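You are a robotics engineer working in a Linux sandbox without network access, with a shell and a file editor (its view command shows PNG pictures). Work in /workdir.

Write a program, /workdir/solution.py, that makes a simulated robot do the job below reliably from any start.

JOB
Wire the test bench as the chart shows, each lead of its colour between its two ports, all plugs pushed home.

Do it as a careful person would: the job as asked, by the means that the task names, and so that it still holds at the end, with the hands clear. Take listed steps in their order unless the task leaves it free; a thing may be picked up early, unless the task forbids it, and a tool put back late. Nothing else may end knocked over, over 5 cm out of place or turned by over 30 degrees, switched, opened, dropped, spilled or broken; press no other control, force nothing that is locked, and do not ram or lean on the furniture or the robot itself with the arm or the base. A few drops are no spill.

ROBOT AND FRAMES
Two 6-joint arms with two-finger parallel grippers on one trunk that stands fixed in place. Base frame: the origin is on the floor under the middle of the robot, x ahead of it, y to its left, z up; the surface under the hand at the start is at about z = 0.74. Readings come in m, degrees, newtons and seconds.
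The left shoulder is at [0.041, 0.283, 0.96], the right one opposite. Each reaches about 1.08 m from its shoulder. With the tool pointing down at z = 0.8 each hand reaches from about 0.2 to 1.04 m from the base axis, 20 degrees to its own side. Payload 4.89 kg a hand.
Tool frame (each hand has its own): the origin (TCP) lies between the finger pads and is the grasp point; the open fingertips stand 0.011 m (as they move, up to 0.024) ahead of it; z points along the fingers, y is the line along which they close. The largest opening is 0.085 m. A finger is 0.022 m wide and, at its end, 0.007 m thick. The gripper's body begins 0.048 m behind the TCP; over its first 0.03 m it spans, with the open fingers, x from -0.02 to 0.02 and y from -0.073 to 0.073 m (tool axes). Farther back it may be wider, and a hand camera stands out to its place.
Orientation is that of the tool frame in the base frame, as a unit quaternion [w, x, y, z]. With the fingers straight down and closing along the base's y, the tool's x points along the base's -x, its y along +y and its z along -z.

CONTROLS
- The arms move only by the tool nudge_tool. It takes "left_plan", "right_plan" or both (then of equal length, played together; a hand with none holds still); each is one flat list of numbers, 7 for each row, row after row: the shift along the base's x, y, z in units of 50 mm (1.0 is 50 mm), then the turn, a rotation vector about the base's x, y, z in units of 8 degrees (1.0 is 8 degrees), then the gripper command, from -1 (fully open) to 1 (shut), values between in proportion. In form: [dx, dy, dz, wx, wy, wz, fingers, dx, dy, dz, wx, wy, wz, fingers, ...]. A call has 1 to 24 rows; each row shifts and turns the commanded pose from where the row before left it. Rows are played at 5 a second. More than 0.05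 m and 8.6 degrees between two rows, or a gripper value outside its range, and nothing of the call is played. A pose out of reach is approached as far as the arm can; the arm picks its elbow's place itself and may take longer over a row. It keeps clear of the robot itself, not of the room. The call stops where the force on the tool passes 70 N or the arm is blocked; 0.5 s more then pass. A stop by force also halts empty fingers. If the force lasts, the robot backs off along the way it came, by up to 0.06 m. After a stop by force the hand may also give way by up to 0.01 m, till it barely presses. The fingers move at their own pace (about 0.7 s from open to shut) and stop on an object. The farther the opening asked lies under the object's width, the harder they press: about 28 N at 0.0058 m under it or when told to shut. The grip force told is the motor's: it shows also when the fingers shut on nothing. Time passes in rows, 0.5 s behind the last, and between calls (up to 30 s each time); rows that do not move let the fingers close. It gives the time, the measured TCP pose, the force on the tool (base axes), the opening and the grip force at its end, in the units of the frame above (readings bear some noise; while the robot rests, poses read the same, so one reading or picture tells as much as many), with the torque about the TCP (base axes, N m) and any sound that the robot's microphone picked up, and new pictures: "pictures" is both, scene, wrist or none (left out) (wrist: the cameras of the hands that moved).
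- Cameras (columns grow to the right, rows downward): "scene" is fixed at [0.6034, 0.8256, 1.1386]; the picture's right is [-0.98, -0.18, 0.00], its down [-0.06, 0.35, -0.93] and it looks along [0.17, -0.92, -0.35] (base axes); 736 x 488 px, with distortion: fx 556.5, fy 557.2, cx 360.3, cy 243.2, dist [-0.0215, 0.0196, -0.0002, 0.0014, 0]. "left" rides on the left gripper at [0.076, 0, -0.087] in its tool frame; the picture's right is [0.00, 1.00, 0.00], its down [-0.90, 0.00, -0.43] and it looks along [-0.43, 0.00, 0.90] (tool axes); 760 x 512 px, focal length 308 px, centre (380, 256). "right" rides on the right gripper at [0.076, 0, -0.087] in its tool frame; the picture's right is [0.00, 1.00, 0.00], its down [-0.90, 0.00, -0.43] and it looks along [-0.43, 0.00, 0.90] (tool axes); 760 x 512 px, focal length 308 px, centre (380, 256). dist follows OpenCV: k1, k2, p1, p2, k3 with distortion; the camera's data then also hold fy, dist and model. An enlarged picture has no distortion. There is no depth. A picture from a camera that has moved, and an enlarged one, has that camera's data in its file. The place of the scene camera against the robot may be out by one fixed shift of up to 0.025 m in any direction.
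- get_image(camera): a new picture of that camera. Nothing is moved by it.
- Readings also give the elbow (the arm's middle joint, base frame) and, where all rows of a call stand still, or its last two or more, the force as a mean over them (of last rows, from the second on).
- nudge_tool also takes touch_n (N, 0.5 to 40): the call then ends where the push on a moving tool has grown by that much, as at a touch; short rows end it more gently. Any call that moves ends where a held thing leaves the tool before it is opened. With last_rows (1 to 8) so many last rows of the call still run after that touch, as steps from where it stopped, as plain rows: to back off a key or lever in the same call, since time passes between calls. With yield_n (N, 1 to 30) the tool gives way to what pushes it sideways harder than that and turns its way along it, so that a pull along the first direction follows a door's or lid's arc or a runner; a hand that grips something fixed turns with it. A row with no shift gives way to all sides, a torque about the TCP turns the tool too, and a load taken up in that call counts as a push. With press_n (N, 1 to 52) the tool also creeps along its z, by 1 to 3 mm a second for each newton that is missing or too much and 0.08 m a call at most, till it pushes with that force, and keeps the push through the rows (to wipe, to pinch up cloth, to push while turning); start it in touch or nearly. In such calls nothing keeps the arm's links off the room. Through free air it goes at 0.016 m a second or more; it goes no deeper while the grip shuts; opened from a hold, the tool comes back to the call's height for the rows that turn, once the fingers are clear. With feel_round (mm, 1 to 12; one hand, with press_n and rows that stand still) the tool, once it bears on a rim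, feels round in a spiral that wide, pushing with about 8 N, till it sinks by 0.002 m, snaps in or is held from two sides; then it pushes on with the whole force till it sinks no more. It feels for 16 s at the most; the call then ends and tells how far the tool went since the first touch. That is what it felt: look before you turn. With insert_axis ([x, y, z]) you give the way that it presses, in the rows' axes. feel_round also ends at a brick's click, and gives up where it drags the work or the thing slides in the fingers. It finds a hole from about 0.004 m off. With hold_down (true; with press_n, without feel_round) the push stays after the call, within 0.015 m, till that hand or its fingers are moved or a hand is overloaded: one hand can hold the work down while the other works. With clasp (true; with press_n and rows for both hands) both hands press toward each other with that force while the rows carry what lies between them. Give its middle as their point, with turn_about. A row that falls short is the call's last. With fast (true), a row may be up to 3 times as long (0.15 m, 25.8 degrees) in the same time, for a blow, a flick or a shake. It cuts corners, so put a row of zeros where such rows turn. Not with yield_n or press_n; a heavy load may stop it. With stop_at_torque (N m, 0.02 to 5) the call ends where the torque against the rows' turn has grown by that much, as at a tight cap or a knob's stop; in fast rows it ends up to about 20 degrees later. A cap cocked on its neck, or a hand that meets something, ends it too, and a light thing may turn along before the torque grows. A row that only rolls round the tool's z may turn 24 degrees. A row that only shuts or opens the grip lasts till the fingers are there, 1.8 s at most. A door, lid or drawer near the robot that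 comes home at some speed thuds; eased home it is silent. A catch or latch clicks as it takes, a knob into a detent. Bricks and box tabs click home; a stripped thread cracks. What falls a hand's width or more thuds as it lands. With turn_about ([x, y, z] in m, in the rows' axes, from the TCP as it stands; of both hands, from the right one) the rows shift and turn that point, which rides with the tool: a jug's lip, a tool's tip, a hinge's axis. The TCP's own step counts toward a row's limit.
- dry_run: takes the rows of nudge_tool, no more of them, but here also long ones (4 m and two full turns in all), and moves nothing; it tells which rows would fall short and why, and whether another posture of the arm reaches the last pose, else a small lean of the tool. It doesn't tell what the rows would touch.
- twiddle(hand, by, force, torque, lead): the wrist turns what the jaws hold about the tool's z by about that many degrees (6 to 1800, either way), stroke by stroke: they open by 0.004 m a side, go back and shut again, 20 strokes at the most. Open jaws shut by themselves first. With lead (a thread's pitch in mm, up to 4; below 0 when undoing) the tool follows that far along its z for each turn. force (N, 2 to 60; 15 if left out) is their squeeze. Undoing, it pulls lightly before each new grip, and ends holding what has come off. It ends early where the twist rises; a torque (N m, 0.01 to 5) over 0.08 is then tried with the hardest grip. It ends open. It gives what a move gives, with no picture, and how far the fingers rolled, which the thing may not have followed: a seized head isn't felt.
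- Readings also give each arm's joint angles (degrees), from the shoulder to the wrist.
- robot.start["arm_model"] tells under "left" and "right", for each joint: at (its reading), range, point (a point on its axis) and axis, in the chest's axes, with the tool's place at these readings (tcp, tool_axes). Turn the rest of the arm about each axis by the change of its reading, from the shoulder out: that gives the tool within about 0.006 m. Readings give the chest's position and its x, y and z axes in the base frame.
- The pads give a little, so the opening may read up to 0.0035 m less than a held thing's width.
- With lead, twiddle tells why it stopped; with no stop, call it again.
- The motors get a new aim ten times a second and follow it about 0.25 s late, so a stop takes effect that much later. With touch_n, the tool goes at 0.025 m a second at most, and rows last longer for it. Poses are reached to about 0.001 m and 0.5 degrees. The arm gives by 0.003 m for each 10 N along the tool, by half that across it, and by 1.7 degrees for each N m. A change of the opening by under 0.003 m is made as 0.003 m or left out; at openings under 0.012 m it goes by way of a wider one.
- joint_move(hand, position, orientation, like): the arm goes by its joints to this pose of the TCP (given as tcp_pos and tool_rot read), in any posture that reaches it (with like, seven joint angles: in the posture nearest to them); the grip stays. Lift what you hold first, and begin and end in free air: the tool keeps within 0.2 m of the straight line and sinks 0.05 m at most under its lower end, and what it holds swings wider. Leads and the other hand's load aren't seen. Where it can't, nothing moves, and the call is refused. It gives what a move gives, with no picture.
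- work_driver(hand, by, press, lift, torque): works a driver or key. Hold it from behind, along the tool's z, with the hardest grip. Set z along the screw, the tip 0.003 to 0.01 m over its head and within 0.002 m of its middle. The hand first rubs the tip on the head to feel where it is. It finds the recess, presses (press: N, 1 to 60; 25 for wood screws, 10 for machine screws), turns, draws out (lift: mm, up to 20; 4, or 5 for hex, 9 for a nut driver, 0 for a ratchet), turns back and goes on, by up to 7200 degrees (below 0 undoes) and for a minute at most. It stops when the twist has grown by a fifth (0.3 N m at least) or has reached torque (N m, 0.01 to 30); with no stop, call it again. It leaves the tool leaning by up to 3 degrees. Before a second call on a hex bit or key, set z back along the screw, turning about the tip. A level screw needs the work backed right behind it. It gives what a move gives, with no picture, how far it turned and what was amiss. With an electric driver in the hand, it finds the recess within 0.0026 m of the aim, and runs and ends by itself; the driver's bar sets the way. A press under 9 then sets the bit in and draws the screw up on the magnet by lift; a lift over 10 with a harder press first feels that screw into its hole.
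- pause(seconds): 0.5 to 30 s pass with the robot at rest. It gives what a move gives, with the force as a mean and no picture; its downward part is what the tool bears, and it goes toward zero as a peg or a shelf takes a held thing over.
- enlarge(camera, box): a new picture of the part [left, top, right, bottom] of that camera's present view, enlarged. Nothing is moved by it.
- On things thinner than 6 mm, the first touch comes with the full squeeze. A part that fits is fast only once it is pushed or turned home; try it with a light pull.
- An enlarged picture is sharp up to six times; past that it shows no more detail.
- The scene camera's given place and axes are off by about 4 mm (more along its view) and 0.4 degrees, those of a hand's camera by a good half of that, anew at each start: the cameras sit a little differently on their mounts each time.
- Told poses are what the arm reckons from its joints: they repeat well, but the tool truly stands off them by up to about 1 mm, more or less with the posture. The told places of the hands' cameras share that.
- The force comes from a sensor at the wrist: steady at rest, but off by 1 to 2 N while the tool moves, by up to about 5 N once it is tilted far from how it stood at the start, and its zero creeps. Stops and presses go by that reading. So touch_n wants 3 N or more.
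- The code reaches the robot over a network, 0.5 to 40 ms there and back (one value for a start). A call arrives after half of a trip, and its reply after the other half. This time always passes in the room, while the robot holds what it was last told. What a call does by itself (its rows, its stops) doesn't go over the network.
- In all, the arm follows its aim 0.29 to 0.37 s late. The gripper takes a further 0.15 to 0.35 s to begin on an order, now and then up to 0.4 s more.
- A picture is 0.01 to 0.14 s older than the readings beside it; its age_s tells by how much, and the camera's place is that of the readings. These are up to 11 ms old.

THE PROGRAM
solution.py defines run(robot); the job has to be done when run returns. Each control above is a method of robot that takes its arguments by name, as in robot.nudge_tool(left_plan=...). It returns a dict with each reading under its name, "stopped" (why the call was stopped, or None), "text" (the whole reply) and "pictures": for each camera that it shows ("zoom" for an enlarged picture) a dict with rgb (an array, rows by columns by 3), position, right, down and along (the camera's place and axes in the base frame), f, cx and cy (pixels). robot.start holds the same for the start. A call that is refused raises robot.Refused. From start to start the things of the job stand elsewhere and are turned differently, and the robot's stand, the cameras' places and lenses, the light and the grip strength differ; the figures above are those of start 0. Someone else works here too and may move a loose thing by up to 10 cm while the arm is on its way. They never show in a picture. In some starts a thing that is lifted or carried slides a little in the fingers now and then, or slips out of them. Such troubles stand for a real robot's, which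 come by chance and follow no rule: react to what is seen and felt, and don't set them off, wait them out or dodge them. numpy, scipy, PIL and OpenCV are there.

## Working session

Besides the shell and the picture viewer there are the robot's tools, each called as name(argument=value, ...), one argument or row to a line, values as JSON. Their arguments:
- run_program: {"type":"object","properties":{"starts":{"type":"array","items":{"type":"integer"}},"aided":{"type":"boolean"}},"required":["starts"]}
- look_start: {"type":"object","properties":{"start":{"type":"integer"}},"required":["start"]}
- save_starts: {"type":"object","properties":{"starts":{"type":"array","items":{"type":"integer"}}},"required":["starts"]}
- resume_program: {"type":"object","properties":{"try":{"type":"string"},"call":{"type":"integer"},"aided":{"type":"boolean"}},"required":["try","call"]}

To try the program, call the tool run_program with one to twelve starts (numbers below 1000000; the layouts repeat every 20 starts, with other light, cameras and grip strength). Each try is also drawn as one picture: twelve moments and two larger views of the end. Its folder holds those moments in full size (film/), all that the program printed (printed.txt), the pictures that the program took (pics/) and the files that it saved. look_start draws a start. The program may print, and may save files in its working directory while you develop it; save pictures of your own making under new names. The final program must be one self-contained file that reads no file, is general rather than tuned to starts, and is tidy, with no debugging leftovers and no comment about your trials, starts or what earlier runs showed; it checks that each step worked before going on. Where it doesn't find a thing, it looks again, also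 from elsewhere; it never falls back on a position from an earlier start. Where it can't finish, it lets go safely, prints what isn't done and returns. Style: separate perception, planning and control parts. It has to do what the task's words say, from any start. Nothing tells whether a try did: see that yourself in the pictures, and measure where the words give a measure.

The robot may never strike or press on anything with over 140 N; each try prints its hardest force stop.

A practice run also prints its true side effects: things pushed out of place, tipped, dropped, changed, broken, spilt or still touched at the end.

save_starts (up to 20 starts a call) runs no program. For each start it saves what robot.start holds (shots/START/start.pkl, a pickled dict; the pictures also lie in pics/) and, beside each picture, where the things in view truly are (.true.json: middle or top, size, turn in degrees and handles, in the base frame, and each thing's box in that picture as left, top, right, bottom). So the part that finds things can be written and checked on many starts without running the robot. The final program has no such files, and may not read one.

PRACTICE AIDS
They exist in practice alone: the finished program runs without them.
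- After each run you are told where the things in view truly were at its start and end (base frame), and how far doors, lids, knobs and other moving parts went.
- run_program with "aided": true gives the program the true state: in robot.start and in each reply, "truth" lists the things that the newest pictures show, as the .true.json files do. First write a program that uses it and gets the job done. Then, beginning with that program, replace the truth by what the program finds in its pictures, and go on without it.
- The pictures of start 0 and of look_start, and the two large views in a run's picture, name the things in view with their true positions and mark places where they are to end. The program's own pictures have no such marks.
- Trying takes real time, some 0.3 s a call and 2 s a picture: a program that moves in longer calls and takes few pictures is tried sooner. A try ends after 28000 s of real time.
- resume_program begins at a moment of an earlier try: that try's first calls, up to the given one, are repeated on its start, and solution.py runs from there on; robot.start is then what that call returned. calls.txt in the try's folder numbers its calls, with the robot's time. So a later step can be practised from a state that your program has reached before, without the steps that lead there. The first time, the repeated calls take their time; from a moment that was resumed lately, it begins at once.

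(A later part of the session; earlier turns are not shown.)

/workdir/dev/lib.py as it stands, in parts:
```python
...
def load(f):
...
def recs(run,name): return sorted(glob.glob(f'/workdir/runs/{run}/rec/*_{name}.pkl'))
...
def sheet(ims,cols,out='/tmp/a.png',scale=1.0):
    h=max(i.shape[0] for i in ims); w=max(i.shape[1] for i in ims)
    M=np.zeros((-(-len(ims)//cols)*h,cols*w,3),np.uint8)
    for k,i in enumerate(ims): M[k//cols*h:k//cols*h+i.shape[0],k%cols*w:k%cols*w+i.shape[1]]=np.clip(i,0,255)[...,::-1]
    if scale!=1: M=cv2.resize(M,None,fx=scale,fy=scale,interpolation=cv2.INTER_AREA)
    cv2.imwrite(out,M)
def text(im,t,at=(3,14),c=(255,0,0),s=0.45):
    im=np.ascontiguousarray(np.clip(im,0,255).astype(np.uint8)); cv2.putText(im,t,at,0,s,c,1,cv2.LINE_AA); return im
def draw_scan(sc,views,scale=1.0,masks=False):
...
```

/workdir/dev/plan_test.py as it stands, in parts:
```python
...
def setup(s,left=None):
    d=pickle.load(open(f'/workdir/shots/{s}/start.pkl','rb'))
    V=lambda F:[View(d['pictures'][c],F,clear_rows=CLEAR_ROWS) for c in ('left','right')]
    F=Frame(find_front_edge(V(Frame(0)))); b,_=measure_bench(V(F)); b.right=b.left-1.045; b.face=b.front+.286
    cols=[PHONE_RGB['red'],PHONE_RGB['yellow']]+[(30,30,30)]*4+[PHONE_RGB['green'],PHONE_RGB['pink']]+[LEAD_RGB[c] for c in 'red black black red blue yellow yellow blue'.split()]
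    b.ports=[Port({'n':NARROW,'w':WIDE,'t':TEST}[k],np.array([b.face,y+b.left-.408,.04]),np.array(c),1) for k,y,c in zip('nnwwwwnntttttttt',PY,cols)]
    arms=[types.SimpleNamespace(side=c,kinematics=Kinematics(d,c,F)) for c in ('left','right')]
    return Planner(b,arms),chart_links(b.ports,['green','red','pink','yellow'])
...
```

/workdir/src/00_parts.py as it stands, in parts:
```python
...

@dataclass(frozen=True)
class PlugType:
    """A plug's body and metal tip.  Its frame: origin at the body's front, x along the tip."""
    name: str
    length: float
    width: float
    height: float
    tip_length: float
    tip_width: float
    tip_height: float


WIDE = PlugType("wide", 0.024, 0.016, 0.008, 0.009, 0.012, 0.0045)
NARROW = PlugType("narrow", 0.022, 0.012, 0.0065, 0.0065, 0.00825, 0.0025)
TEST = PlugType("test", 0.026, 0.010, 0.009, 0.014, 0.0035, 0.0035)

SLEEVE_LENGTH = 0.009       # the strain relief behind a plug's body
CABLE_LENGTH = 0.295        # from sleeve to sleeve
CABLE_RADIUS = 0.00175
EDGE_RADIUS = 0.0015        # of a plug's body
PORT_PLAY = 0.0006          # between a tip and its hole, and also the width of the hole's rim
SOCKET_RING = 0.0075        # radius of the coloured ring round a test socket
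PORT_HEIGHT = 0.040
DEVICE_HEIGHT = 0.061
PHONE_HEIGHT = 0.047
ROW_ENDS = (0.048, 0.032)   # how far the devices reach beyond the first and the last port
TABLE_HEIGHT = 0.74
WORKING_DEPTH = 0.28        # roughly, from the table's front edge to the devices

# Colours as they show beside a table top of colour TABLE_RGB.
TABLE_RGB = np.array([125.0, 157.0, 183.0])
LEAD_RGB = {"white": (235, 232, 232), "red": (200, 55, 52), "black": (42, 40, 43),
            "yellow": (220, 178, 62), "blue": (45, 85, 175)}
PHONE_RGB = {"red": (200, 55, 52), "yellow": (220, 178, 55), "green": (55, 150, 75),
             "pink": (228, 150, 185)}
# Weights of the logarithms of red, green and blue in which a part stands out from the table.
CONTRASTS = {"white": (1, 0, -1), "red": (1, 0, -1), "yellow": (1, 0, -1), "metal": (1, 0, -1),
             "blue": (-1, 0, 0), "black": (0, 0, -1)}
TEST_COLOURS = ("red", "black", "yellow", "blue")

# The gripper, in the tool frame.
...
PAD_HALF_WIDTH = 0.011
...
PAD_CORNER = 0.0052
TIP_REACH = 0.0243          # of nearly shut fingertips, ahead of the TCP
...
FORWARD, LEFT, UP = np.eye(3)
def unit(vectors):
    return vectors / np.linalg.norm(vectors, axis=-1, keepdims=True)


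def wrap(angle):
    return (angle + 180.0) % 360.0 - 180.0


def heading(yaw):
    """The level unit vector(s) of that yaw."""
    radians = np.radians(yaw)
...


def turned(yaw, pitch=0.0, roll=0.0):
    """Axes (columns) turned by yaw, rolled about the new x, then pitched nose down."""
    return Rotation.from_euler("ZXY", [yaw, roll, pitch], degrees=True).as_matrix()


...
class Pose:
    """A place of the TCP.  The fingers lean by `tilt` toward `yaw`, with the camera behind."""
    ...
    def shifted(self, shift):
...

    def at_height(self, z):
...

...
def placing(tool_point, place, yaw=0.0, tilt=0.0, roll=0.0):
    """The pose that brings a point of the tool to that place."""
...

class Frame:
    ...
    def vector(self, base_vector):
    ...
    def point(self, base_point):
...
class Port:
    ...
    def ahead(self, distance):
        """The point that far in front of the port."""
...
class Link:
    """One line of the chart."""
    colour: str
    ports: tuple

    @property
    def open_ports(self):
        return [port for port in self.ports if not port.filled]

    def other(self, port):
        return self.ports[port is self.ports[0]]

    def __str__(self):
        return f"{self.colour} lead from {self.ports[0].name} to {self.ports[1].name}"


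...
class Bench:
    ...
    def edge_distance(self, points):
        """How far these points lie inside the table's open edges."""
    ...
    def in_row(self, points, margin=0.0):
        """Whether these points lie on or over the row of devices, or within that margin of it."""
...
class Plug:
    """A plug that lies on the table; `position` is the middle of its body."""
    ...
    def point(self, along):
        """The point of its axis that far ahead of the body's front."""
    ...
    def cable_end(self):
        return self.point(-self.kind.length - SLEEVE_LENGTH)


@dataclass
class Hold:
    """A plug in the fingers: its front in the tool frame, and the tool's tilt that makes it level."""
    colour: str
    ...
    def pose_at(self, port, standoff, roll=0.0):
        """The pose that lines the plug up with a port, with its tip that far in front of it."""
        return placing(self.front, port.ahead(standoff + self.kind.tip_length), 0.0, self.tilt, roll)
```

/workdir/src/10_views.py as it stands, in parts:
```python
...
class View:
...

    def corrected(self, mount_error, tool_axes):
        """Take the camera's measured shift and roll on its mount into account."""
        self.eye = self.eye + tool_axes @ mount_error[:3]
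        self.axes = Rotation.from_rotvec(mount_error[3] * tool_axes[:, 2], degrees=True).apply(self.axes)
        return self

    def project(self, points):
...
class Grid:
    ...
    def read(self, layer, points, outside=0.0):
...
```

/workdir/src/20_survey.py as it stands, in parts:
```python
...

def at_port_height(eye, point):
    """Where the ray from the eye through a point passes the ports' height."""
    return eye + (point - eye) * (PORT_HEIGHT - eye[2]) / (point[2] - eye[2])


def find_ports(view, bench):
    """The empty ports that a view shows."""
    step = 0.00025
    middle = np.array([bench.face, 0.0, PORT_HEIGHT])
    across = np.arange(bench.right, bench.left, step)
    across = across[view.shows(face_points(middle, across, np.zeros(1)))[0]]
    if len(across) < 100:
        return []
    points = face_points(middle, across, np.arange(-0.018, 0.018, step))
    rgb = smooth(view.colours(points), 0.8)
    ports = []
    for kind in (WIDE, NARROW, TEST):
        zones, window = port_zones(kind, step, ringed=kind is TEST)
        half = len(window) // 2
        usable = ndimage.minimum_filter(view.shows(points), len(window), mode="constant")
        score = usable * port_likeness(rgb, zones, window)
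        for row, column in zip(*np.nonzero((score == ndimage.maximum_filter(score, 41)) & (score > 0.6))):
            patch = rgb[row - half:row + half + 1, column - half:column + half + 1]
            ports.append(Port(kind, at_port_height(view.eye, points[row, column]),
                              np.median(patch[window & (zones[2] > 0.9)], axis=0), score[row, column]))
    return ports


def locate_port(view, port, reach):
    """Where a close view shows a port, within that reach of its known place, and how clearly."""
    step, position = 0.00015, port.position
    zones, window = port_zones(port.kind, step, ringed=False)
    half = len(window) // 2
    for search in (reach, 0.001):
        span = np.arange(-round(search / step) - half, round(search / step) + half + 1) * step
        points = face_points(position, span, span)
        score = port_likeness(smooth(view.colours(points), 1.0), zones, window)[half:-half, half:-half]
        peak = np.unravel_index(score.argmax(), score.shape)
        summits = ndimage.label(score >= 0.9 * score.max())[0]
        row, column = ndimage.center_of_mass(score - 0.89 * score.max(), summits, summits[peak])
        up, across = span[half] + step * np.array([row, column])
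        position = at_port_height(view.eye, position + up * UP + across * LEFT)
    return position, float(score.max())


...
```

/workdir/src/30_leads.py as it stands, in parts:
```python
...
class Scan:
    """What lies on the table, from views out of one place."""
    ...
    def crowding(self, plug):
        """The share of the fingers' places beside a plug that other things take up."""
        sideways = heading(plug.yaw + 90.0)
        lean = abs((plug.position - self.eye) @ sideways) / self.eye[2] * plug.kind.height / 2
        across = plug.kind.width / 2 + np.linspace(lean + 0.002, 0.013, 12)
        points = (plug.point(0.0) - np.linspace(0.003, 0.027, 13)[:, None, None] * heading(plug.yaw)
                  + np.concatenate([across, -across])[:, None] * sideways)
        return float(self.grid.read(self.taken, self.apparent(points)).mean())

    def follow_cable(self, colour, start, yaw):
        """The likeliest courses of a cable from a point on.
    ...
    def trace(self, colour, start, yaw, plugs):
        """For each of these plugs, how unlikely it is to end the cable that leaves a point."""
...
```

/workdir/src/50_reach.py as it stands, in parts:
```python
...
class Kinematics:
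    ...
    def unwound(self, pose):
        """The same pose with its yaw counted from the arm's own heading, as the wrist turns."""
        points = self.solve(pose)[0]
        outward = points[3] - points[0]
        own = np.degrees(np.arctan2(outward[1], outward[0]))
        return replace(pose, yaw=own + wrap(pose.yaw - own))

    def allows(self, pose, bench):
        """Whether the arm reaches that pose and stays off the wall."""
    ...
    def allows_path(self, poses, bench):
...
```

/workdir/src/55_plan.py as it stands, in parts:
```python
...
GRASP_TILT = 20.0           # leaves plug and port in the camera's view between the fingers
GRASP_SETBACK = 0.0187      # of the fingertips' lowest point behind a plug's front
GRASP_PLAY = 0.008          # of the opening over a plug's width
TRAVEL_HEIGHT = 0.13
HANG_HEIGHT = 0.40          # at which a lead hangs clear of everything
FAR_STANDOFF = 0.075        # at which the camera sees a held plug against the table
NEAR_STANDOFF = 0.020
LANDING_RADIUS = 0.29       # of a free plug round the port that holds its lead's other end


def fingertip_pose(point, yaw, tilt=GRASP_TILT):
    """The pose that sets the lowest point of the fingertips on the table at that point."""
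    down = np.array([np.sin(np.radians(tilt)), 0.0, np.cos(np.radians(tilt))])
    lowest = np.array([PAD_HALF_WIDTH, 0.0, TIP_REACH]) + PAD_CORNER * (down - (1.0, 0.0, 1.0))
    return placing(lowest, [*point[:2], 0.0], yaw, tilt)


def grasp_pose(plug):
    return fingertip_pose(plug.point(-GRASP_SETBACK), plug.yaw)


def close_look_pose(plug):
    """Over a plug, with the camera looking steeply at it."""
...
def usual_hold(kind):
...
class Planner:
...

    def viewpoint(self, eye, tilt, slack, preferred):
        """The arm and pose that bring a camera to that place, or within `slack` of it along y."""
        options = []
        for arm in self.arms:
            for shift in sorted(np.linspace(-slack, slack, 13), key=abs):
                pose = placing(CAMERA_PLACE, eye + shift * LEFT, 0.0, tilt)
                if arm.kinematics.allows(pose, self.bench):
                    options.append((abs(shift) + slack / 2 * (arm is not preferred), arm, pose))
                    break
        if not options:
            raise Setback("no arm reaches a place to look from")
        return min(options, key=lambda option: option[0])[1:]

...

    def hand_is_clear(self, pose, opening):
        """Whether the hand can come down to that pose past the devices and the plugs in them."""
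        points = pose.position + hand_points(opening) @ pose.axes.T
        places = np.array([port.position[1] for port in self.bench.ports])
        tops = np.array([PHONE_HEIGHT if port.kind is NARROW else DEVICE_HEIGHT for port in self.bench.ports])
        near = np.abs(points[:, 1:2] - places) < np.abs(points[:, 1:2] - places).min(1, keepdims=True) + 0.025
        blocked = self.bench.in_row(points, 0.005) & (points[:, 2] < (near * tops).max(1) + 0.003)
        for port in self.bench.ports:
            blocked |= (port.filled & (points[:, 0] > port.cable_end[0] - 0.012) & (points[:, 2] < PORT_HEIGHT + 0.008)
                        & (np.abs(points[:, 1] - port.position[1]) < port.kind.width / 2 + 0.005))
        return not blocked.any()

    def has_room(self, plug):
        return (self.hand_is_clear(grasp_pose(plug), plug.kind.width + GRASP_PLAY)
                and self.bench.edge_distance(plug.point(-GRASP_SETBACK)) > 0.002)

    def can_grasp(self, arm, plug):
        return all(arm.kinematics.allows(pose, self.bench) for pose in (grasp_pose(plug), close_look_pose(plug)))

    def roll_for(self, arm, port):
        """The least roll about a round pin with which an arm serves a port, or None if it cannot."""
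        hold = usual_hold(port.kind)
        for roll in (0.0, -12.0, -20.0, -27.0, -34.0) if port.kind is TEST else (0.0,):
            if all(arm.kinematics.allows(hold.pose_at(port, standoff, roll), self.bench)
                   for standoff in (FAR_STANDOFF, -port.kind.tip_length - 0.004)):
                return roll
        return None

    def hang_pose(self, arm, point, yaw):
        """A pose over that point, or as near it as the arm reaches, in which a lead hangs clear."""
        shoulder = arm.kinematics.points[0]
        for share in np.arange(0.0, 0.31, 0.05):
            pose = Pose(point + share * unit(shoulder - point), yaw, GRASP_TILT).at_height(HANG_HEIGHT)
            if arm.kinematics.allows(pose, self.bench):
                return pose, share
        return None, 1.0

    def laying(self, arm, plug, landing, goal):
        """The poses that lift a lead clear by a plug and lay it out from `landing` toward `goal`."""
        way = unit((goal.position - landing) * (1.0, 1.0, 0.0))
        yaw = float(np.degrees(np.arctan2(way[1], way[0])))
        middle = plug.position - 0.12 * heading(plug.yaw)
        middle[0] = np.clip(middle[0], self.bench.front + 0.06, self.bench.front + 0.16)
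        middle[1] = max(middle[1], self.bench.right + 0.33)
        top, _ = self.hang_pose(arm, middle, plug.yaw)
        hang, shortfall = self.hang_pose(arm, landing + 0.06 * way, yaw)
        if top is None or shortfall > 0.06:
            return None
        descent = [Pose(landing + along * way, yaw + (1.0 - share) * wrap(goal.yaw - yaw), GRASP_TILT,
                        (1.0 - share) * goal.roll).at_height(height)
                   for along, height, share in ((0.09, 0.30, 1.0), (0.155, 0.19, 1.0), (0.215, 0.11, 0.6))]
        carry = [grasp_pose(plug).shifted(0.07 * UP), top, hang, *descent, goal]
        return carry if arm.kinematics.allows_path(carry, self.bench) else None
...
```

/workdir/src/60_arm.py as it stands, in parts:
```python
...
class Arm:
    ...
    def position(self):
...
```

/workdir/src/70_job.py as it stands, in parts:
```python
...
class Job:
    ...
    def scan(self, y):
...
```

View /tmp/a.png

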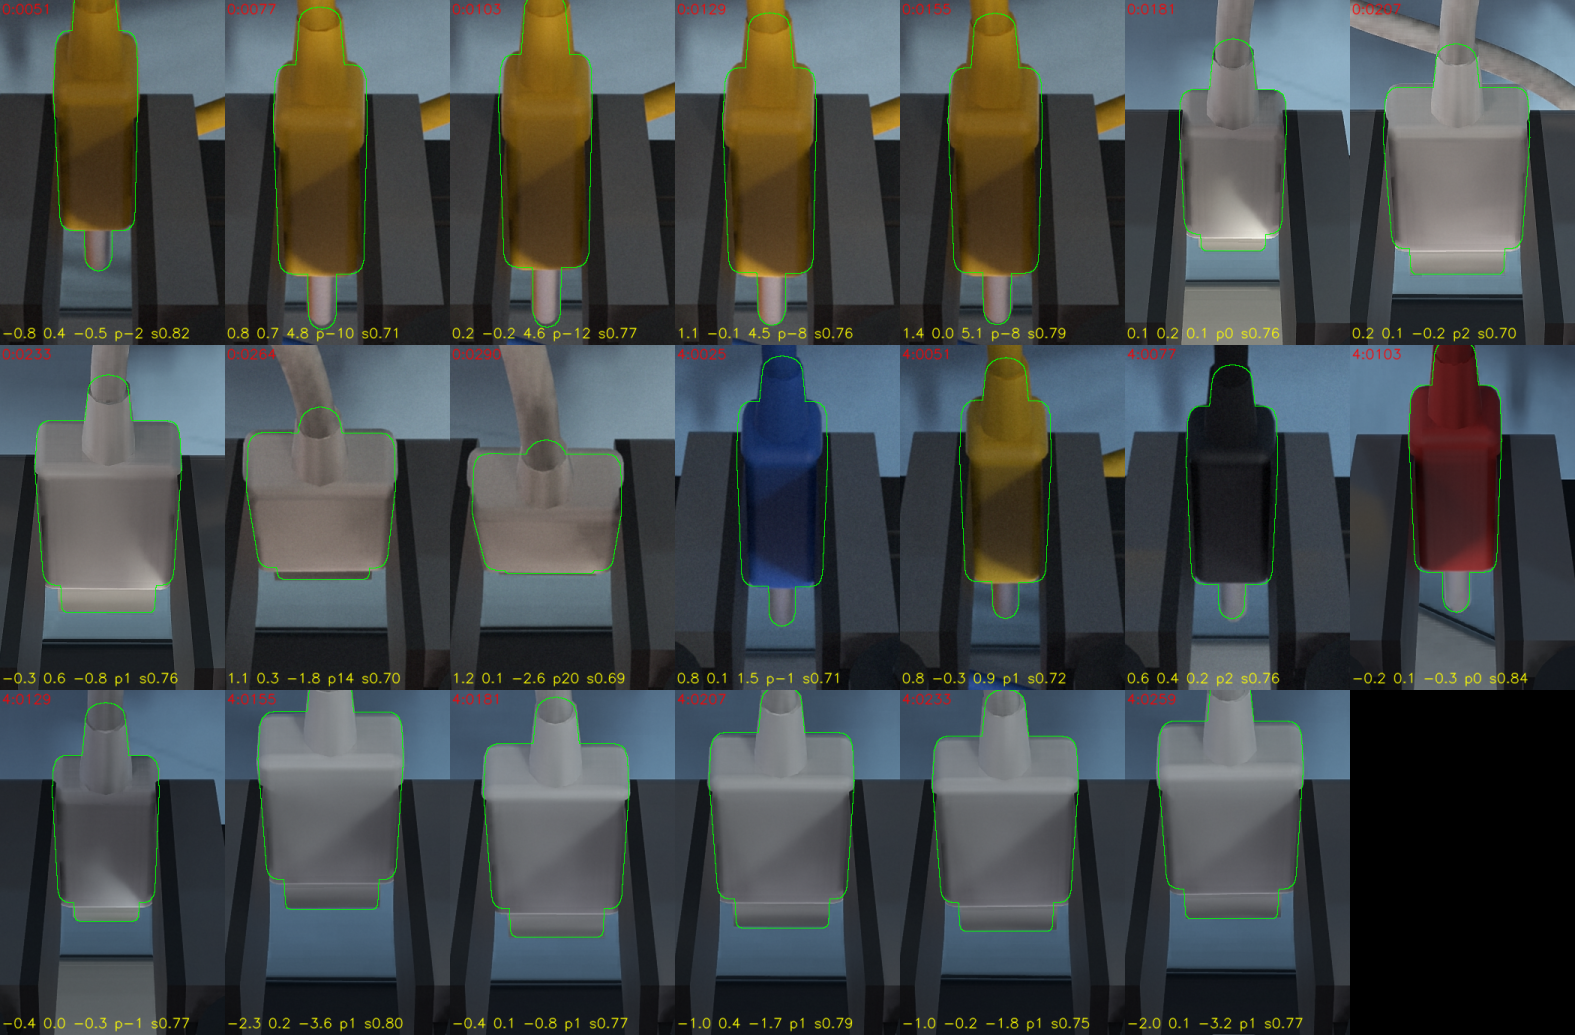

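```bash
cd /workdir; python3 - <<'E'
p='src/55_plan.py'; s=open(p).read()
s=s.replace("GRASP_SETBACK = 0.0187      # of the fingertips' lowest point behind a plug's front","GRASP_SETBACK = 0.0110      # of the fingertips' lowest corner behind a plug's middle")
s=s.replace('''    """The pose that sets the lowest point of the fingertips on the table at that point."""
    down = np.array([np.sin(np.radians(tilt)), 0.0, np.cos(np.radians(tilt))])
    lowest = np.array([PAD_HALF_WIDTH, 0.0, TIP_REACH]) + PAD_CORNER * (down - (1.0, 0.0, 1.0))
    return placing(lowest, [*point[:2], 0.0], yaw, tilt)
''','''    """The pose that sets the lowest corner of the fingertips on the table at that point."""
    return placing(np.array([PAD_HALF_WIDTH, 0.0, TIP_REACH]), [*point[:2], 0.0], yaw, tilt)
''')
s=s.replace("return fingertip_pose(plug.point(-GRASP_SETBACK), plug.yaw)","return fingertip_pose(plug.position - GRASP_SETBACK * heading(plug.yaw), plug.yaw)")
s=s.replace("self.bench.edge_distance(plug.point(-GRASP_SETBACK)) > 0.002","self.bench.edge_distance(plug.position - GRASP_SETBACK * heading(plug.yaw)) > 0.002")
open(p,'w').write(s)
E
cat dev/plan_test.py; ls runs/008_start0/rec | sed 's/^[0-9]*_//' | grep pkl | sort | uniq -c; cat dev/x_survey.py
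```

```text
exec(open('/workdir/dev/lib.py').read())
import types
PY=np.array([.277,.193,.119,.083,.047,.011,-.063,-.148,-.2255,-.2664,-.3245,-.359,-.394,-.430,-.487,-.529])
def setup(s,left=None):
    d=pickle.load(open(f'/workdir/shots/{s}/start.pkl','rb'))
    V=lambda F:[View(d['pictures'][c],F,clear_rows=CLEAR_ROWS) for c in ('left','right')]
    F=Frame(find_front_edge(V(Frame(0)))); b,_=measure_bench(V(F)); b.right=b.left-1.045; b.face=b.front+.286
    cols=[PHONE_RGB['red'],PHONE_RGB['yellow']]+[(30,30,30)]*4+[PHONE_RGB['green'],PHONE_RGB['pink']]+[LEAD_RGB[c] for c in 'red black black red blue yellow yellow blue'.split()]
    b.ports=[Port({'n':NARROW,'w':WIDE,'t':TEST}[k],np.array([b.face,y+b.left-.408,.04]),np.array(c),1) for k,y,c in zip('nnwwwwnntttttttt',PY,cols)]
    arms=[types.SimpleNamespace(side=c,kinematics=Kinematics(d,c,F)) for c in ('left','right')]
    return Planner(b,arms),chart_links(b.ports,['green','red','pink','yellow'])
if __name__=='__main__':
  for s in (0,5,17,16):
    P,links=setup(s)
    for a in P.arms: print(s,a.side,[P.roll_for(a,p) for p in P.bench.ports])
  for s in (0,14):
    P,links=setup(s); r=f'008_start{s}'
    for k,ls in ((1,links[4:]),(0,links[:4])):
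        vs=load(recs(r,'scan')[k])[0]; vs=vs[1:]+vs[:1]
        sc=Scan(vs,P.bench,(P.bench.front,vs[0].eye[1]-0.4),(P.bench.face+.04,vs[0].eye[1]+0.4),0.0006)
        t=time.time()
        print([(p.colour,p.position[:2].round(2).tolist(),P.has_room(p),round(sc.crowding(p),2)) for p in sc.plugs])
        for pl in itertools.islice(P.first_plugs(sc,ls),2): print(pl.arm.side,pl.plug.position,pl.port.name,pl.roll,'%.2f'%pl.cost,pl.landing,'%.1f'%(time.time()-t))
      1 bench.pkl
      1 chart.pkl
      2 mount.pkl
      2 scan.pkl
      4 sweep.pkl
def run(robot):
    pics = [robot.start["pictures"][s] for s in ("left", "right")]
    frame = Frame(find_front_edge([View(p, Frame(0.0), clear_rows=CLEAR_ROWS) for p in pics]))
    views = [View(p, frame, clear_rows=CLEAR_ROWS) for p in pics]
    bench, whole = measure_bench(views)
    log(frame.yaw, bench, whole)
    arms = [Arm(robot, s, frame) for s in ("left", "right")]
    def park(a):
        a.move(Pose(frame.point([0.40, 0.33 if a.side == 'left' else -0.33, 1.06]), -frame.yaw))
    park(arms[1])
    cur = arms[0]
    for share in (0.72, 0.28):
        y = bench.right + share * (bench.left - bench.right)
        if share < 0.5 and abs(frame.yaw) < 20:
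            park(cur); cur = arms[1]
        a = cur
        def go(p):
            log('allows', a.kinematics.allows(p, bench)); a.move(p)
        go(placing(CAMERA_PLACE, [bench.front + 0.05, y, 0.36], 0, 8))
        v = a.look(); views.append(v)
        rec('scan', [v] + [a.zoom((c, 160), 2) for c in (190, 570)], bench)
        go(placing(CAMERA_PLACE, [bench.front, y, 0.20], 0, 0))
        rec('mount', a.zoom((380, 345), 2.6), a.position, a.axes, a.gap)
        for dy in (0.12, -0.10):
            go(placing(CAMERA_PLACE, [bench.front + 0.08, y + dy, 0.24], 0, 20))
            rec('sweep', [a.zoom_at(np.array([bench.front + 0.29, y + dy + d, 0.04]), 4) for d in (-0.075, 0.075)])
        if share > 0.5:
            go(placing(CAMERA_PLACE, [bench.front + 0.05, y - 0.12, 0.33], 0, 47))
            rec('chart', a.look(), a.zoom((380, 200), 2))
    b, whole = measure_bench(views)
    rec('bench', views)
    log(b, whole)
```

```bash
cd /workdir; cat > /tmp/v.py <<'E'
__name__='x'
exec(open('/workdir/dev/plan_test.py').read())
ims=[]
for d in sorted(glob.glob('runs/008_start*'),key=lambda d:int(d.split('start')[1])):
    s=int(d.split('start')[1])
    P,links=setup(s%20); out=[]
    for k in (0,1):
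        vs=load(recs(d[5:],'scan')[k])[0]; vs=vs[1:]+vs[:1]
        sc=Scan(vs,P.bench,(P.bench.front,vs[0].eye[1]-0.4),(P.bench.face+.04,vs[0].eye[1]+0.4),0.0006)
        pl=[p for p in sc.plugs if (p.colour=='white')==(k==0)]
        out+=['%s%s %.0f%s%s'%(p.colour[:3] if k else '',p.kind.name[0].upper() if not k else '',1e3*(P.bench.face-p.position[0]),'' if P.has_room(p) else 'R',' c%.2f'%sc.crowding(p) if sc.crowding(p)>0.02 else '') for p in pl if not P.has_room(p) or sc.crowding(p)>0.02]+['[%d]'%len(pl)]
        if s in (1,7,11,14,15,16,17) and k==0 or s in (14,) : ims.append(text(draw_scan(sc,vs,0.55),str(s),s=0.8,at=(5,25)))
    print(s,', '.join(out))
sheet(ims,2)
E
python3 /tmp/v.py
```

```text
0 W 78 c0.26, N 40R c0.08, N 50R, [8], bla 156 c0.04, [8]
1 N 33R, [8], yel 27R, yel 37R, bla 31R, [8]
4 [8], blu 35R, [8]
6 W 150 c0.12, N 66 c0.03, [8], red 34R, yel 131 c0.22, yel 35R, [8]
8 [8], yel 38R, yel 44R, [8]
10 N 29R, N 232 c0.05, [8], yel 33R, bla 60 c0.16, [8]
12 [8], yel 120 c0.03, bla 43R, [8]
14 W 46R c0.25, N 17R, W 31R c0.39, N 16R, N 29R, [9], yel 42R, [8]
15 N 57R, W -4R, [8], red 35R c0.06, yel 47R, blu 56R, [8]
16 N 27R, [8], yel 50R, [6]
```

View /tmp/a.png

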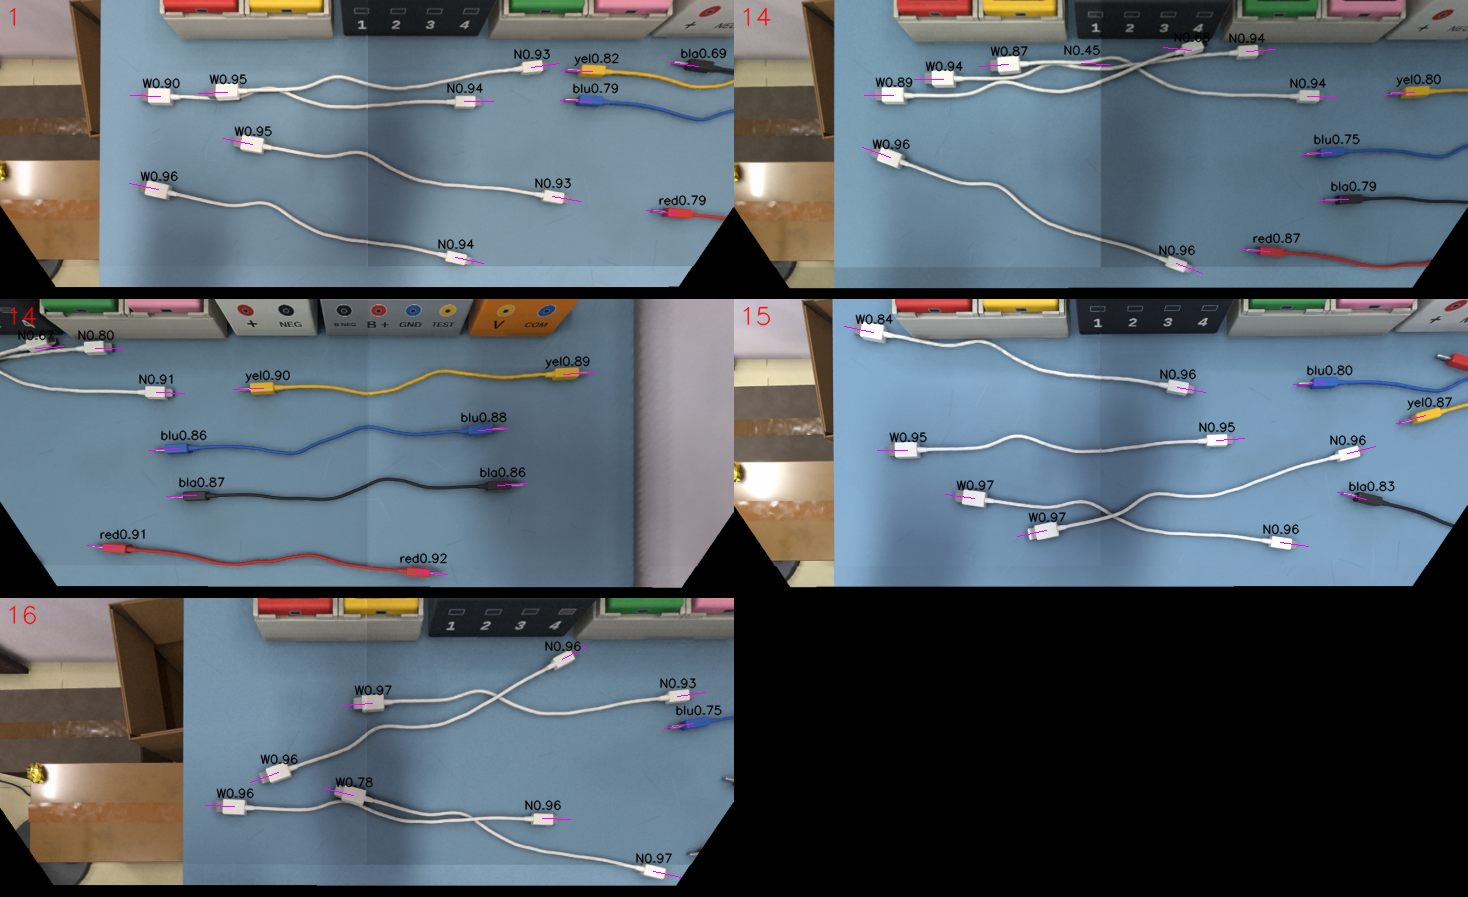

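```bash
cd /workdir; python3 - <<'E'
def sub(p,*pairs):
    s=open(p).read()
    for a,b in pairs:
        assert a in s,(p,a)
        s=s.replace(a,b,1)
    open(p,'w').write(s)
sub('src/00_parts.py',
('''TEST = PlugType("test", 0.026, 0.010, 0.009, 0.014, 0.0035, 0.0035)
''','''TEST = PlugType("test", 0.026, 0.010, 0.009, 0.014, 0.0035, 0.0035)
CABLE = PlugType("cable", 0.022, 0.0035, 0.0035, 0.0, 0.0, 0.0)     # a stretch that is taken like a plug
'''),
("CABLE_RADIUS = 0.00175\n",""),
('''    """One line of the chart."""
    colour: str
    ports: tuple
''','''    """One line of the chart.

    While only one end is home, `landing` is where the other plug was laid, and `strangers`
    are the plugs of other leads that lay about before.
    """
    colour: str
    ports: tuple
    landing: np.ndarray = None
    strangers: list = field(default_factory=list)
'''),
('''        return self.point(-self.kind.length - SLEEVE_LENGTH)
''','''        return self.point(-self.kind.length - SLEEVE_LENGTH)

    def matches(self, other, distance, angle):
        return ((self.colour, self.kind) == (other.colour, other.kind) and abs(wrap(self.yaw - other.yaw)) < angle
                and np.linalg.norm(self.position - other.position) < distance)
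'''),
('''        return placing(self.front, port.ahead(standoff + self.kind.tip_length), 0.0, self.tilt, roll)
''','''        return placing(self.tip, port.ahead(standoff), 0.0, self.tilt, roll)

    @property
    def axis(self):
        return turned(0.0, self.tilt - 180.0) @ FORWARD

    @property
    def tip(self):
        return self.front + self.kind.tip_length * self.axis

    @property
    def protrusion(self):
        """How far the plug's body stands out ahead of the fingertips."""
        return (self.front - (-PAD_HALF_WIDTH, 0.0, TIP_REACH)) @ self.axis
'''))
sub('src/10_views.py',
('''    def corrected(self, mount_error, tool_axes):
        """Take the camera's measured shift and roll on its mount into account."""
        self.eye = self.eye + tool_axes @ mount_error[:3]
        self.axes = Rotation.from_rotvec(mount_error[3] * tool_axes[:, 2], degrees=True).apply(self.axes)
        return self
''','''    def corrected(self, shift, turn):
        """The view with its camera shifted, and turned by that rotation vector."""
        self.eye = self.eye + shift
        self.axes = Rotation.from_rotvec(turn, degrees=True).apply(self.axes)
        return self
'''))
sub('src/20_survey.py',
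('''def at_port_height(eye, point):
    """Where the ray from the eye through a point passes the ports' height."""
    return eye + (point - eye) * (PORT_HEIGHT - eye[2]) / (point[2] - eye[2])
''','''def along_ray(eye, point, axis, value):
    """Where the ray from the eye through a point has that value on one axis."""
    return eye + (point - eye) * (value - eye[axis]) / (point[axis] - eye[axis])
'''),
("at_port_height(view.eye, points[row, column])","along_ray(view.eye, points[row, column], 2, PORT_HEIGHT)"),
("at_port_height(view.eye, position + up * UP + across * LEFT)","along_ray(view.eye, position + up * UP + across * LEFT, 2, position[2])"))
sub('src/30_leads.py',
('''        points = (plug.point(0.0) - np.linspace(0.003, 0.027, 13)[:, None, None] * heading(plug.yaw)
''','''        points = (plug.position + np.linspace(-0.014, 0.010, 13)[:, None, None] * heading(plug.yaw)
'''),
("lean + 0.002, 0.013, 12)","lean + 0.002, 0.012, 12)"))
s=open('src/30_leads.py').read().rstrip('\n')+'''

    def stretches(self, colour, start, yaw, length):
        """The stretches of a cable from a point on, as far as it shows, each with its distance along it."""
        for covered, courses, _, costs in self.follow_cable(colour, start, yaw):
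            if covered > length or costs.min() > 14.0:
                break
            course = courses[costs.argmin()]
        found = []
        for before, middle, after, along in zip(course, course[2:], course[4:], itertools.count(0.01, 0.005)):
            if self.grid.read(self.masks[colour], middle) > 0.5:
                found.append((Plug(colour, CABLE, middle, yaw_of(after - before), 1.0), along))
        return found

    def partner(self, plug):
        """The plug at the other end of this one's lead, or None."""
        others = [other for other in self.plugs if other is not plug and other.colour == plug.colour
                  and (other.kind is TEST or other.kind is not plug.kind)]
        doubts = self.trace(plug.colour, plug.cable_end, plug.yaw + 180.0, others)
        return others[doubts.argmin()] if others and doubts.min() < 12.0 else None

    def loose_end(self, link):
        """The plug at the free end of a lead whose other end is home, or None."""
        port, = link.open_ports
        plugs = [plug for plug in self.plugs if (plug.colour, plug.kind) == (link.colour, port.kind)]
        if port.kind is TEST or not plugs:
            return max(plugs, key=lambda plug: plug.score, default=None)
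        doubts = self.trace(link.colour, link.other(port).cable_end, 180.0, plugs)
        doubts += [8.0 * any(plug.matches(other, 0.008, 12.0) for other in link.strangers) for plug in plugs]
        if link.landing is not None:
            doubts += [min(np.linalg.norm(plug.position - link.landing) / 0.05, 3.0) - 3.0 for plug in plugs]
        return plugs[doubts.argmin()] if doubts.min() < 12.0 else None
'''
open('src/30_leads.py','w').write(s)
sub('src/00_parts.py',('''def turned(''','''def yaw_of(vector):
    return float(np.degrees(np.arctan2(vector[1], vector[0])))


def turned('''))
sub('src/50_reach.py',('''        outward = points[3] - points[0]
        own = np.degrees(np.arctan2(outward[1], outward[0]))
''','''        own = yaw_of(points[3] - points[0])
'''))

s=open('src/55_plan.py').read()
head=s[:s.index('@dataclass\nclass Plan')]
mid=s[s.index('    def viewpoint('):s.index('    def has_room(')]
head=head.replace('''GRASP_SETBACK =''','''PINCH_TILT = 4.0            # lays the pads' ends along a cable
RAKE_TILT = 15.0
GRASP_SETBACK =''',1).replace("FAR_STANDOFF = 0.075 ","FAR_STANDOFF = 0.090 ").replace('''LANDING_RADIUS''','''MOST_CROWDING = 0.06        # of the fingers' places beside a plug that is to be grasped
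LANDING_RADIUS''',1)
head=head.replace("def fingertip_pose(point, yaw, tilt=GRASP_TILT):","def fingertip_pose(point, yaw, tilt):")
head=head.replace("    return fingertip_pose(plug.position - GRASP_SETBACK * heading(plug.yaw), plug.yaw)\n",
'''    return fingertip_pose(plug.position - GRASP_SETBACK * heading(plug.yaw), plug.yaw,
                          PINCH_TILT if plug.kind is CABLE else GRASP_TILT)
''')
body='''@dataclass
class Plugging:
    """One plug's way into its port.  For a lead's first plug, `landing` is where the other comes to lie."""
    arm: object
    plug: Plug
    link: Link
    port: Port
    roll: float
    carry: list
    landing: np.ndarray = None


@dataclass
class Shifting:
    """A lead's end is taken at `grip`, carried along and put down, so that its plug lies at `landing`."""
    arm: object
    grip: Plug
    carry: list
    landing: np.ndarray


@dataclass
class Raking:
    """The shut fingers go down behind a lead at `start` and draw it away from the devices."""
    arm: object
    start: Pose
    end: Pose


class Planner:
    """Chooses arms, grasps and paths on the surveyed bench."""

    def __init__(self, bench, arms):
        self.bench, self.arms = bench, arms
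        self.tried = []

    def tries_near(self, place):
        """How often the fingers have gone for something at that place in vain."""
        return sum(np.linalg.norm((place - other)[:2]) < 0.012 for other in self.tried)

    # ---- the hand's way

'''+mid+'''    def has_room(self, plug):
        return (self.hand_is_clear(grasp_pose(plug), plug.kind.width + GRASP_PLAY)
                and self.bench.edge_distance(plug.position - GRASP_SETBACK * heading(plug.yaw)) > 0.002)

    def lies_free(self, scan, plug):
        return scan.crowding(plug) < MOST_CROWDING and self.tries_near(plug.position) < 2 and self.has_room(plug)

    def can_grasp(self, arm, plug):
        return all(arm.kinematics.allows(pose, self.bench) for pose in (grasp_pose(plug), close_look_pose(plug)))

    def roll_for(self, arm, port):
        """The least roll about a round pin with which an arm serves a port, or None if it cannot."""
        hold = usual_hold(port.kind)
        for roll in (0.0, -12.0, -20.0, -27.0, -34.0) if port.kind is TEST else (0.0,):
            if all(arm.kinematics.allows(hold.pose_at(port, standoff, roll), self.bench)
                   for standoff in (FAR_STANDOFF, -port.kind.tip_length - 0.004)):
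                return roll
        return None

    def servers(self, port):
        """The arms that serve a port, each with its roll, the handiest first."""
        rolls = [(arm, self.roll_for(arm, port)) for arm in self.arms]
        return sorted((pair for pair in rolls if pair[1] is not None),
                      key=lambda pair: (-pair[1], np.linalg.norm(port.position - pair[0].kinematics.points[0])))

    # ---- plugging in

    def hang_pose(self, arm, point, yaw, slack):
        """A pose over that point, or within `slack` of it, in which a lead hangs clear; or None."""
        shoulder = arm.kinematics.points[0]
        for nearer, lower in itertools.product(np.arange(0.0, slack + 0.001, 0.025), (0.0, 0.02, 0.04)):
            pose = Pose(point + nearer * unit(shoulder - point), yaw, GRASP_TILT).at_height(HANG_HEIGHT - lower)
            if arm.kinematics.allows(pose, self.bench):
                return pose
        return None

    def laying(self, arm, plug, landing, goal):
        """The poses that lift a lead clear by a plug and lay it out from `landing` toward `goal`."""
        way = unit((goal.position - landing) * (1.0, 1.0, 0.0))
        yaw = yaw_of(way)
        middle = plug.position - 0.12 * heading(plug.yaw)
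        middle[0] = np.clip(middle[0], self.bench.front + 0.08, self.bench.front + 0.16)
        middle[1] = np.clip(middle[1], self.bench.right + 0.33, self.bench.left - 0.12)
        top, hang = self.hang_pose(arm, middle, plug.yaw, 0.2), self.hang_pose(arm, landing + 0.06 * way, yaw, 0.05)
        if top is None or hang is None:
            return None
        descent = [Pose(landing + along * way, yaw + (1.0 - share) * wrap(goal.yaw - yaw), GRASP_TILT,
                        (1.0 - share) * goal.roll).at_height(height)
                   for along, height, share in ((0.09, 0.30, 1.0), (0.155, 0.19, 1.0), (0.21, 0.11, 0.6))]
        carry = [grasp_pose(plug).shifted(0.07 * UP), top, hang, *descent, goal]
        return carry if arm.kinematics.allows_path(carry, self.bench) else None

    def places(self, scan, plug, anchor, radii, yaws):
        """The plug at clear places round the point that its cable comes from, best first, with costs."""
        options = []
        for radius, yaw in itertools.product(radii, yaws):
            place = replace(plug, position=anchor * (1.0, 1.0, 0.0) + radius * heading(yaw), yaw=wrap(yaw))
            overhang = 0.045 - self.bench.edge_distance(place.position + 0.055 * heading(yaw))
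            if overhang < 0.03 and place.position[0] < self.bench.face - 0.05 and self.has_room(place):
                options.append((4.0 * scan.clutter(place.position) + 15.0 * max(overhang, 0.0)
                                + 0.3 * self.tries_near(place.position), place))
        return sorted(options, key=lambda option: option[0])

    def landings(self, scan, link, port, radii=(LANDING_RADIUS,), widest=132.0):
        """Places for the free plug of a lead whose other end is in `port`, best first, with costs."""
        other = link.other(port)
        yaws = np.sign(other.position[1] - port.position[1]) * np.arange(96.0, widest, 5.0)
        servers = self.servers(other)
        options = [(cost + 0.004 * abs(abs(place.yaw) - 120.0), place) for cost, place in
                   self.places(scan, Plug(link.colour, other.kind, None, 0.0, 1.0), port.cable_end, radii, yaws)
                   if any(self.can_grasp(arm, place) for arm, _ in servers)]
        return sorted(options, key=lambda option: option[0])

    def first_plug(self, scan, plugs, links):
        """The best plan for starting a lead with one of these plugs, or None.

        Leads near the devices go first, before the loops of the wired ones cover them.
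        """
        options = []
        for link, port in ((link, port) for link in links for port in link.ports):
            fitting = [plug for plug in plugs if (plug.colour, plug.kind) == (link.colour, port.kind)]
            low, high = sorted(port.position[1] for port in link.ports)
            covered = [plug for plug in scan.plugs if plug.position[0] > self.bench.face - 0.17
                       and low - 0.02 < plug.position[1] < high + 0.02]
            for (cost, landing), plug in itertools.product(fitting and self.landings(scan, link, port)[:4], fitting):
                cost += (3.0 * (self.bench.face - scan.nearest_to_devices(plug)) + 10.0 * scan.crowding(plug)
                         + 0.1 * sum(other is not plug for other in covered) + 0.5 * (1.0 - plug.score)
                         + 0.5 * self.tries_near(plug.position) + 0.6 * self.is_enclosed(plug))
                options.append((cost, plug, link, port, landing.position))
        for _, plug, link, port, landing in sorted(options, key=lambda option: option[0]):
            for arm, roll in self.servers(port):
                goal = usual_hold(port.kind).pose_at(port, FAR_STANDOFF, roll)
                carry = self.can_grasp(arm, plug) and self.laying(arm, plug, landing, goal)
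                if carry:
                    return Plugging(arm, plug, link, port, roll, carry, landing)
        return None

    def is_enclosed(self, plug):
        """Whether a plug lies between the devices and the loop of a wired lead."""
        filled = [port.position[1] for port in self.bench.ports if port.filled]
        return plug.position[0] > self.bench.face - 0.14 and sum(y < plug.position[1] for y in filled) % 2 == 1

    def second_plug(self, plug, link):
        """The plan for finishing a lead with this plug, or None."""
        port, = link.open_ports
        for arm, roll in self.servers(port):
            goal = usual_hold(port.kind).pose_at(port, FAR_STANDOFF, roll)
            carry = [grasp_pose(plug).shifted(0.06 * UP), goal.shifted(0.025 * UP), goal]
            if self.can_grasp(arm, plug) and arm.kinematics.allows_path(carry, self.bench):
                return Plugging(arm, plug, link, port, roll, carry)
        return None

    # ---- getting at a plug

    def grips(self, scan, plug, port=None):
        """Free places for taking a lead near one end, each with its distance from the plug there.

        The cable is followed from that plug, or if it was not seen, from the port at the other end.
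        """
        if plug:
            grips = [(plug, 0.0)] + [
                (replace(stretch, yaw=stretch.yaw + 180.0), along + 0.02) for stretch, along in
                scan.stretches(plug.colour, plug.cable_end, plug.yaw + 180.0, 0.15) if along > 0.012]
        else:
            grips = [(stretch, CABLE_LENGTH + 0.02 - along) for stretch, along in
                     scan.stretches(port.colour, port.cable_end, 180.0, CABLE_LENGTH - 0.02)[::-1] if along > 0.11]
        return [(grip, distance) for grip, distance in grips if self.lies_free(scan, grip)]

    def shifting(self, grips, places):
        """A plan that brings a plug to the first of these places that it can by one of the grips, or None."""
        for place, (grip, distance), arm in ((place, grip, arm) for place in places
                                             for grip in grips[:12:2] for arm in self.arms):
            start = grasp_pose(grip).shifted(0.008 * UP)
            drawn_back = start.shifted(-0.04 * (grip.kind is CABLE) * heading(grip.yaw))
            if not self.hand_is_clear(drawn_back, grip.kind.width):
                drawn_back = start
            end = grasp_pose(replace(grip, position=place.position - distance * heading(place.yaw), yaw=place.yaw))
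            lift = (0.05 + 0.4 * distance) * UP
            carry = [start, drawn_back, drawn_back.shifted(lift), end.shifted(lift), end]
            if (self.can_grasp(arm, grip) and self.hand_is_clear(end, grip.kind.width + GRASP_PLAY)
                    and arm.kinematics.allows_path(carry, self.bench)):
                return Shifting(arm, grip, carry, place.position)
        return None

    def freeing_loose_end(self, scan, plug, link):
        """A plan that lays the free plug of a half-wired lead where it can be grasped, or None."""
        home = link.other(*link.open_ports)
        places = [place for _, place in self.landings(scan, link, home, (0.26, 0.22, 0.18), 170.0)]
        return self.shifting(self.grips(scan, plug, home), places[:12])

    def freeing_lead(self, scan, plugs, links):
        """A plan that lays one of these plugs where its lead can be started from it, or None."""
        for plug in sorted(plugs, key=lambda plug: (not self.lies_free(scan, plug), plug.position[0])):
            options = self.places(scan, plug, plug.position - 0.15 * heading(plug.yaw), (0.15, 0.2, 0.25),
                                  plug.yaw + np.arange(-165.0, 181.0, 15.0))
            options.sort(key=lambda option: option[0] + 0.002 * abs(wrap(option[1].yaw - plug.yaw))
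                         + 2.0 * option[1].position[0])
            grips = self.grips(scan, plug)
            plan = grips and self.shifting(grips, (
                place for _, place in options[:25] if np.linalg.norm(place.position - plug.position) > 0.03
                and self.first_plug(scan, [place], links)))
            if plan:
                return plan
        return None

    def is_wedged(self, plug):
        """Whether a plug lies too near the devices for the hand."""
        return plug.position[0] > self.bench.face - 0.075 and not self.has_room(plug)

    def raking(self, scan, plugs):
        """A plan that draws one of these plugs away from the devices, or None."""
        options = []
        for plug in plugs:
            for part, along in [(plug, -0.02)] + scan.stretches(plug.colour, plug.cable_end, plug.yaw + 180.0, 0.15):
                behind = part.position[0] + part.kind.width / 2 + 0.004
                corner = np.array([min(behind, self.bench.face - 0.027), part.position[1], 0.0])
                stroke = max(self.bench.face - 0.075 - behind, -0.06 - along / 4) + (behind - corner[0])
                under = scan.taken_share(corner + (0.001, -0.011, 0.0), corner + (0.022, 0.011, 0.0))
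                swept = scan.taken_share(corner + (stroke - 0.025, -0.03, 0.0), corner + (-0.018, 0.03, 0.0))
                start = fingertip_pose(corner, 0.0, RAKE_TILT)
                if stroke < -0.01 and self.hand_is_clear(start, RAKE_OPENING, margin=0.003):
                    options.append((100.0 * (behind - corner[0]) + 3.0 * along + 3.0 * under + 3.0 * swept
                                    + 0.5 * self.tries_near(start.position), start, stroke))
        for _, start, stroke in sorted(options, key=lambda option: option[0]):
            end = start.shifted(stroke * FORWARD)
            for arm in self.arms:
                if arm.kinematics.allows_path([start.at_height(TRAVEL_HEIGHT), start, end], self.bench):
                    return Raking(arm, start, end)
        return None
'''
body=body.replace("def hand_is_clear(self, pose, opening):","def hand_is_clear(self, pose, opening, margin=0.005):").replace("self.bench.in_row(points, 0.005)","self.bench.in_row(points, margin)")
head=head.replace("GRASP_SETBACK =","RAKE_OPENING = 0.004\nGRASP_SETBACK =",1)
open('src/55_plan.py','w').write(head+body)
E
sed -n 1,22p src/55_plan.py
```

```text
# ======================================================================================
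# Planning: which plug goes where, and how
# ======================================================================================

GRASP_TILT = 20.0           # leaves plug and port in the camera's view between the fingers
PINCH_TILT = 4.0            # lays the pads' ends along a cable
RAKE_TILT = 15.0
RAKE_OPENING = 0.004
GRASP_SETBACK = 0.0110      # of the fingertips' lowest corner behind a plug's middle
GRASP_PLAY = 0.008          # of the opening over a plug's width
TRAVEL_HEIGHT = 0.13
HANG_HEIGHT = 0.40          # at which a lead hangs clear of everything
FAR_STANDOFF = 0.090        # at which the camera sees a held plug against the table
NEAR_STANDOFF = 0.020
MOST_CROWDING = 0.06        # of the fingers' places beside a plug that is to be grasped
LANDING_RADIUS = 0.29       # of a free plug round the port that holds its lead's other end


def fingertip_pose(point, yaw, tilt):
    """The pose that sets the lowest corner of the fingertips on the table at that point."""
    return placing(np.array([PAD_HALF_WIDTH, 0.0, TIP_REACH]), [*point[:2], 0.0], yaw, tilt)
```

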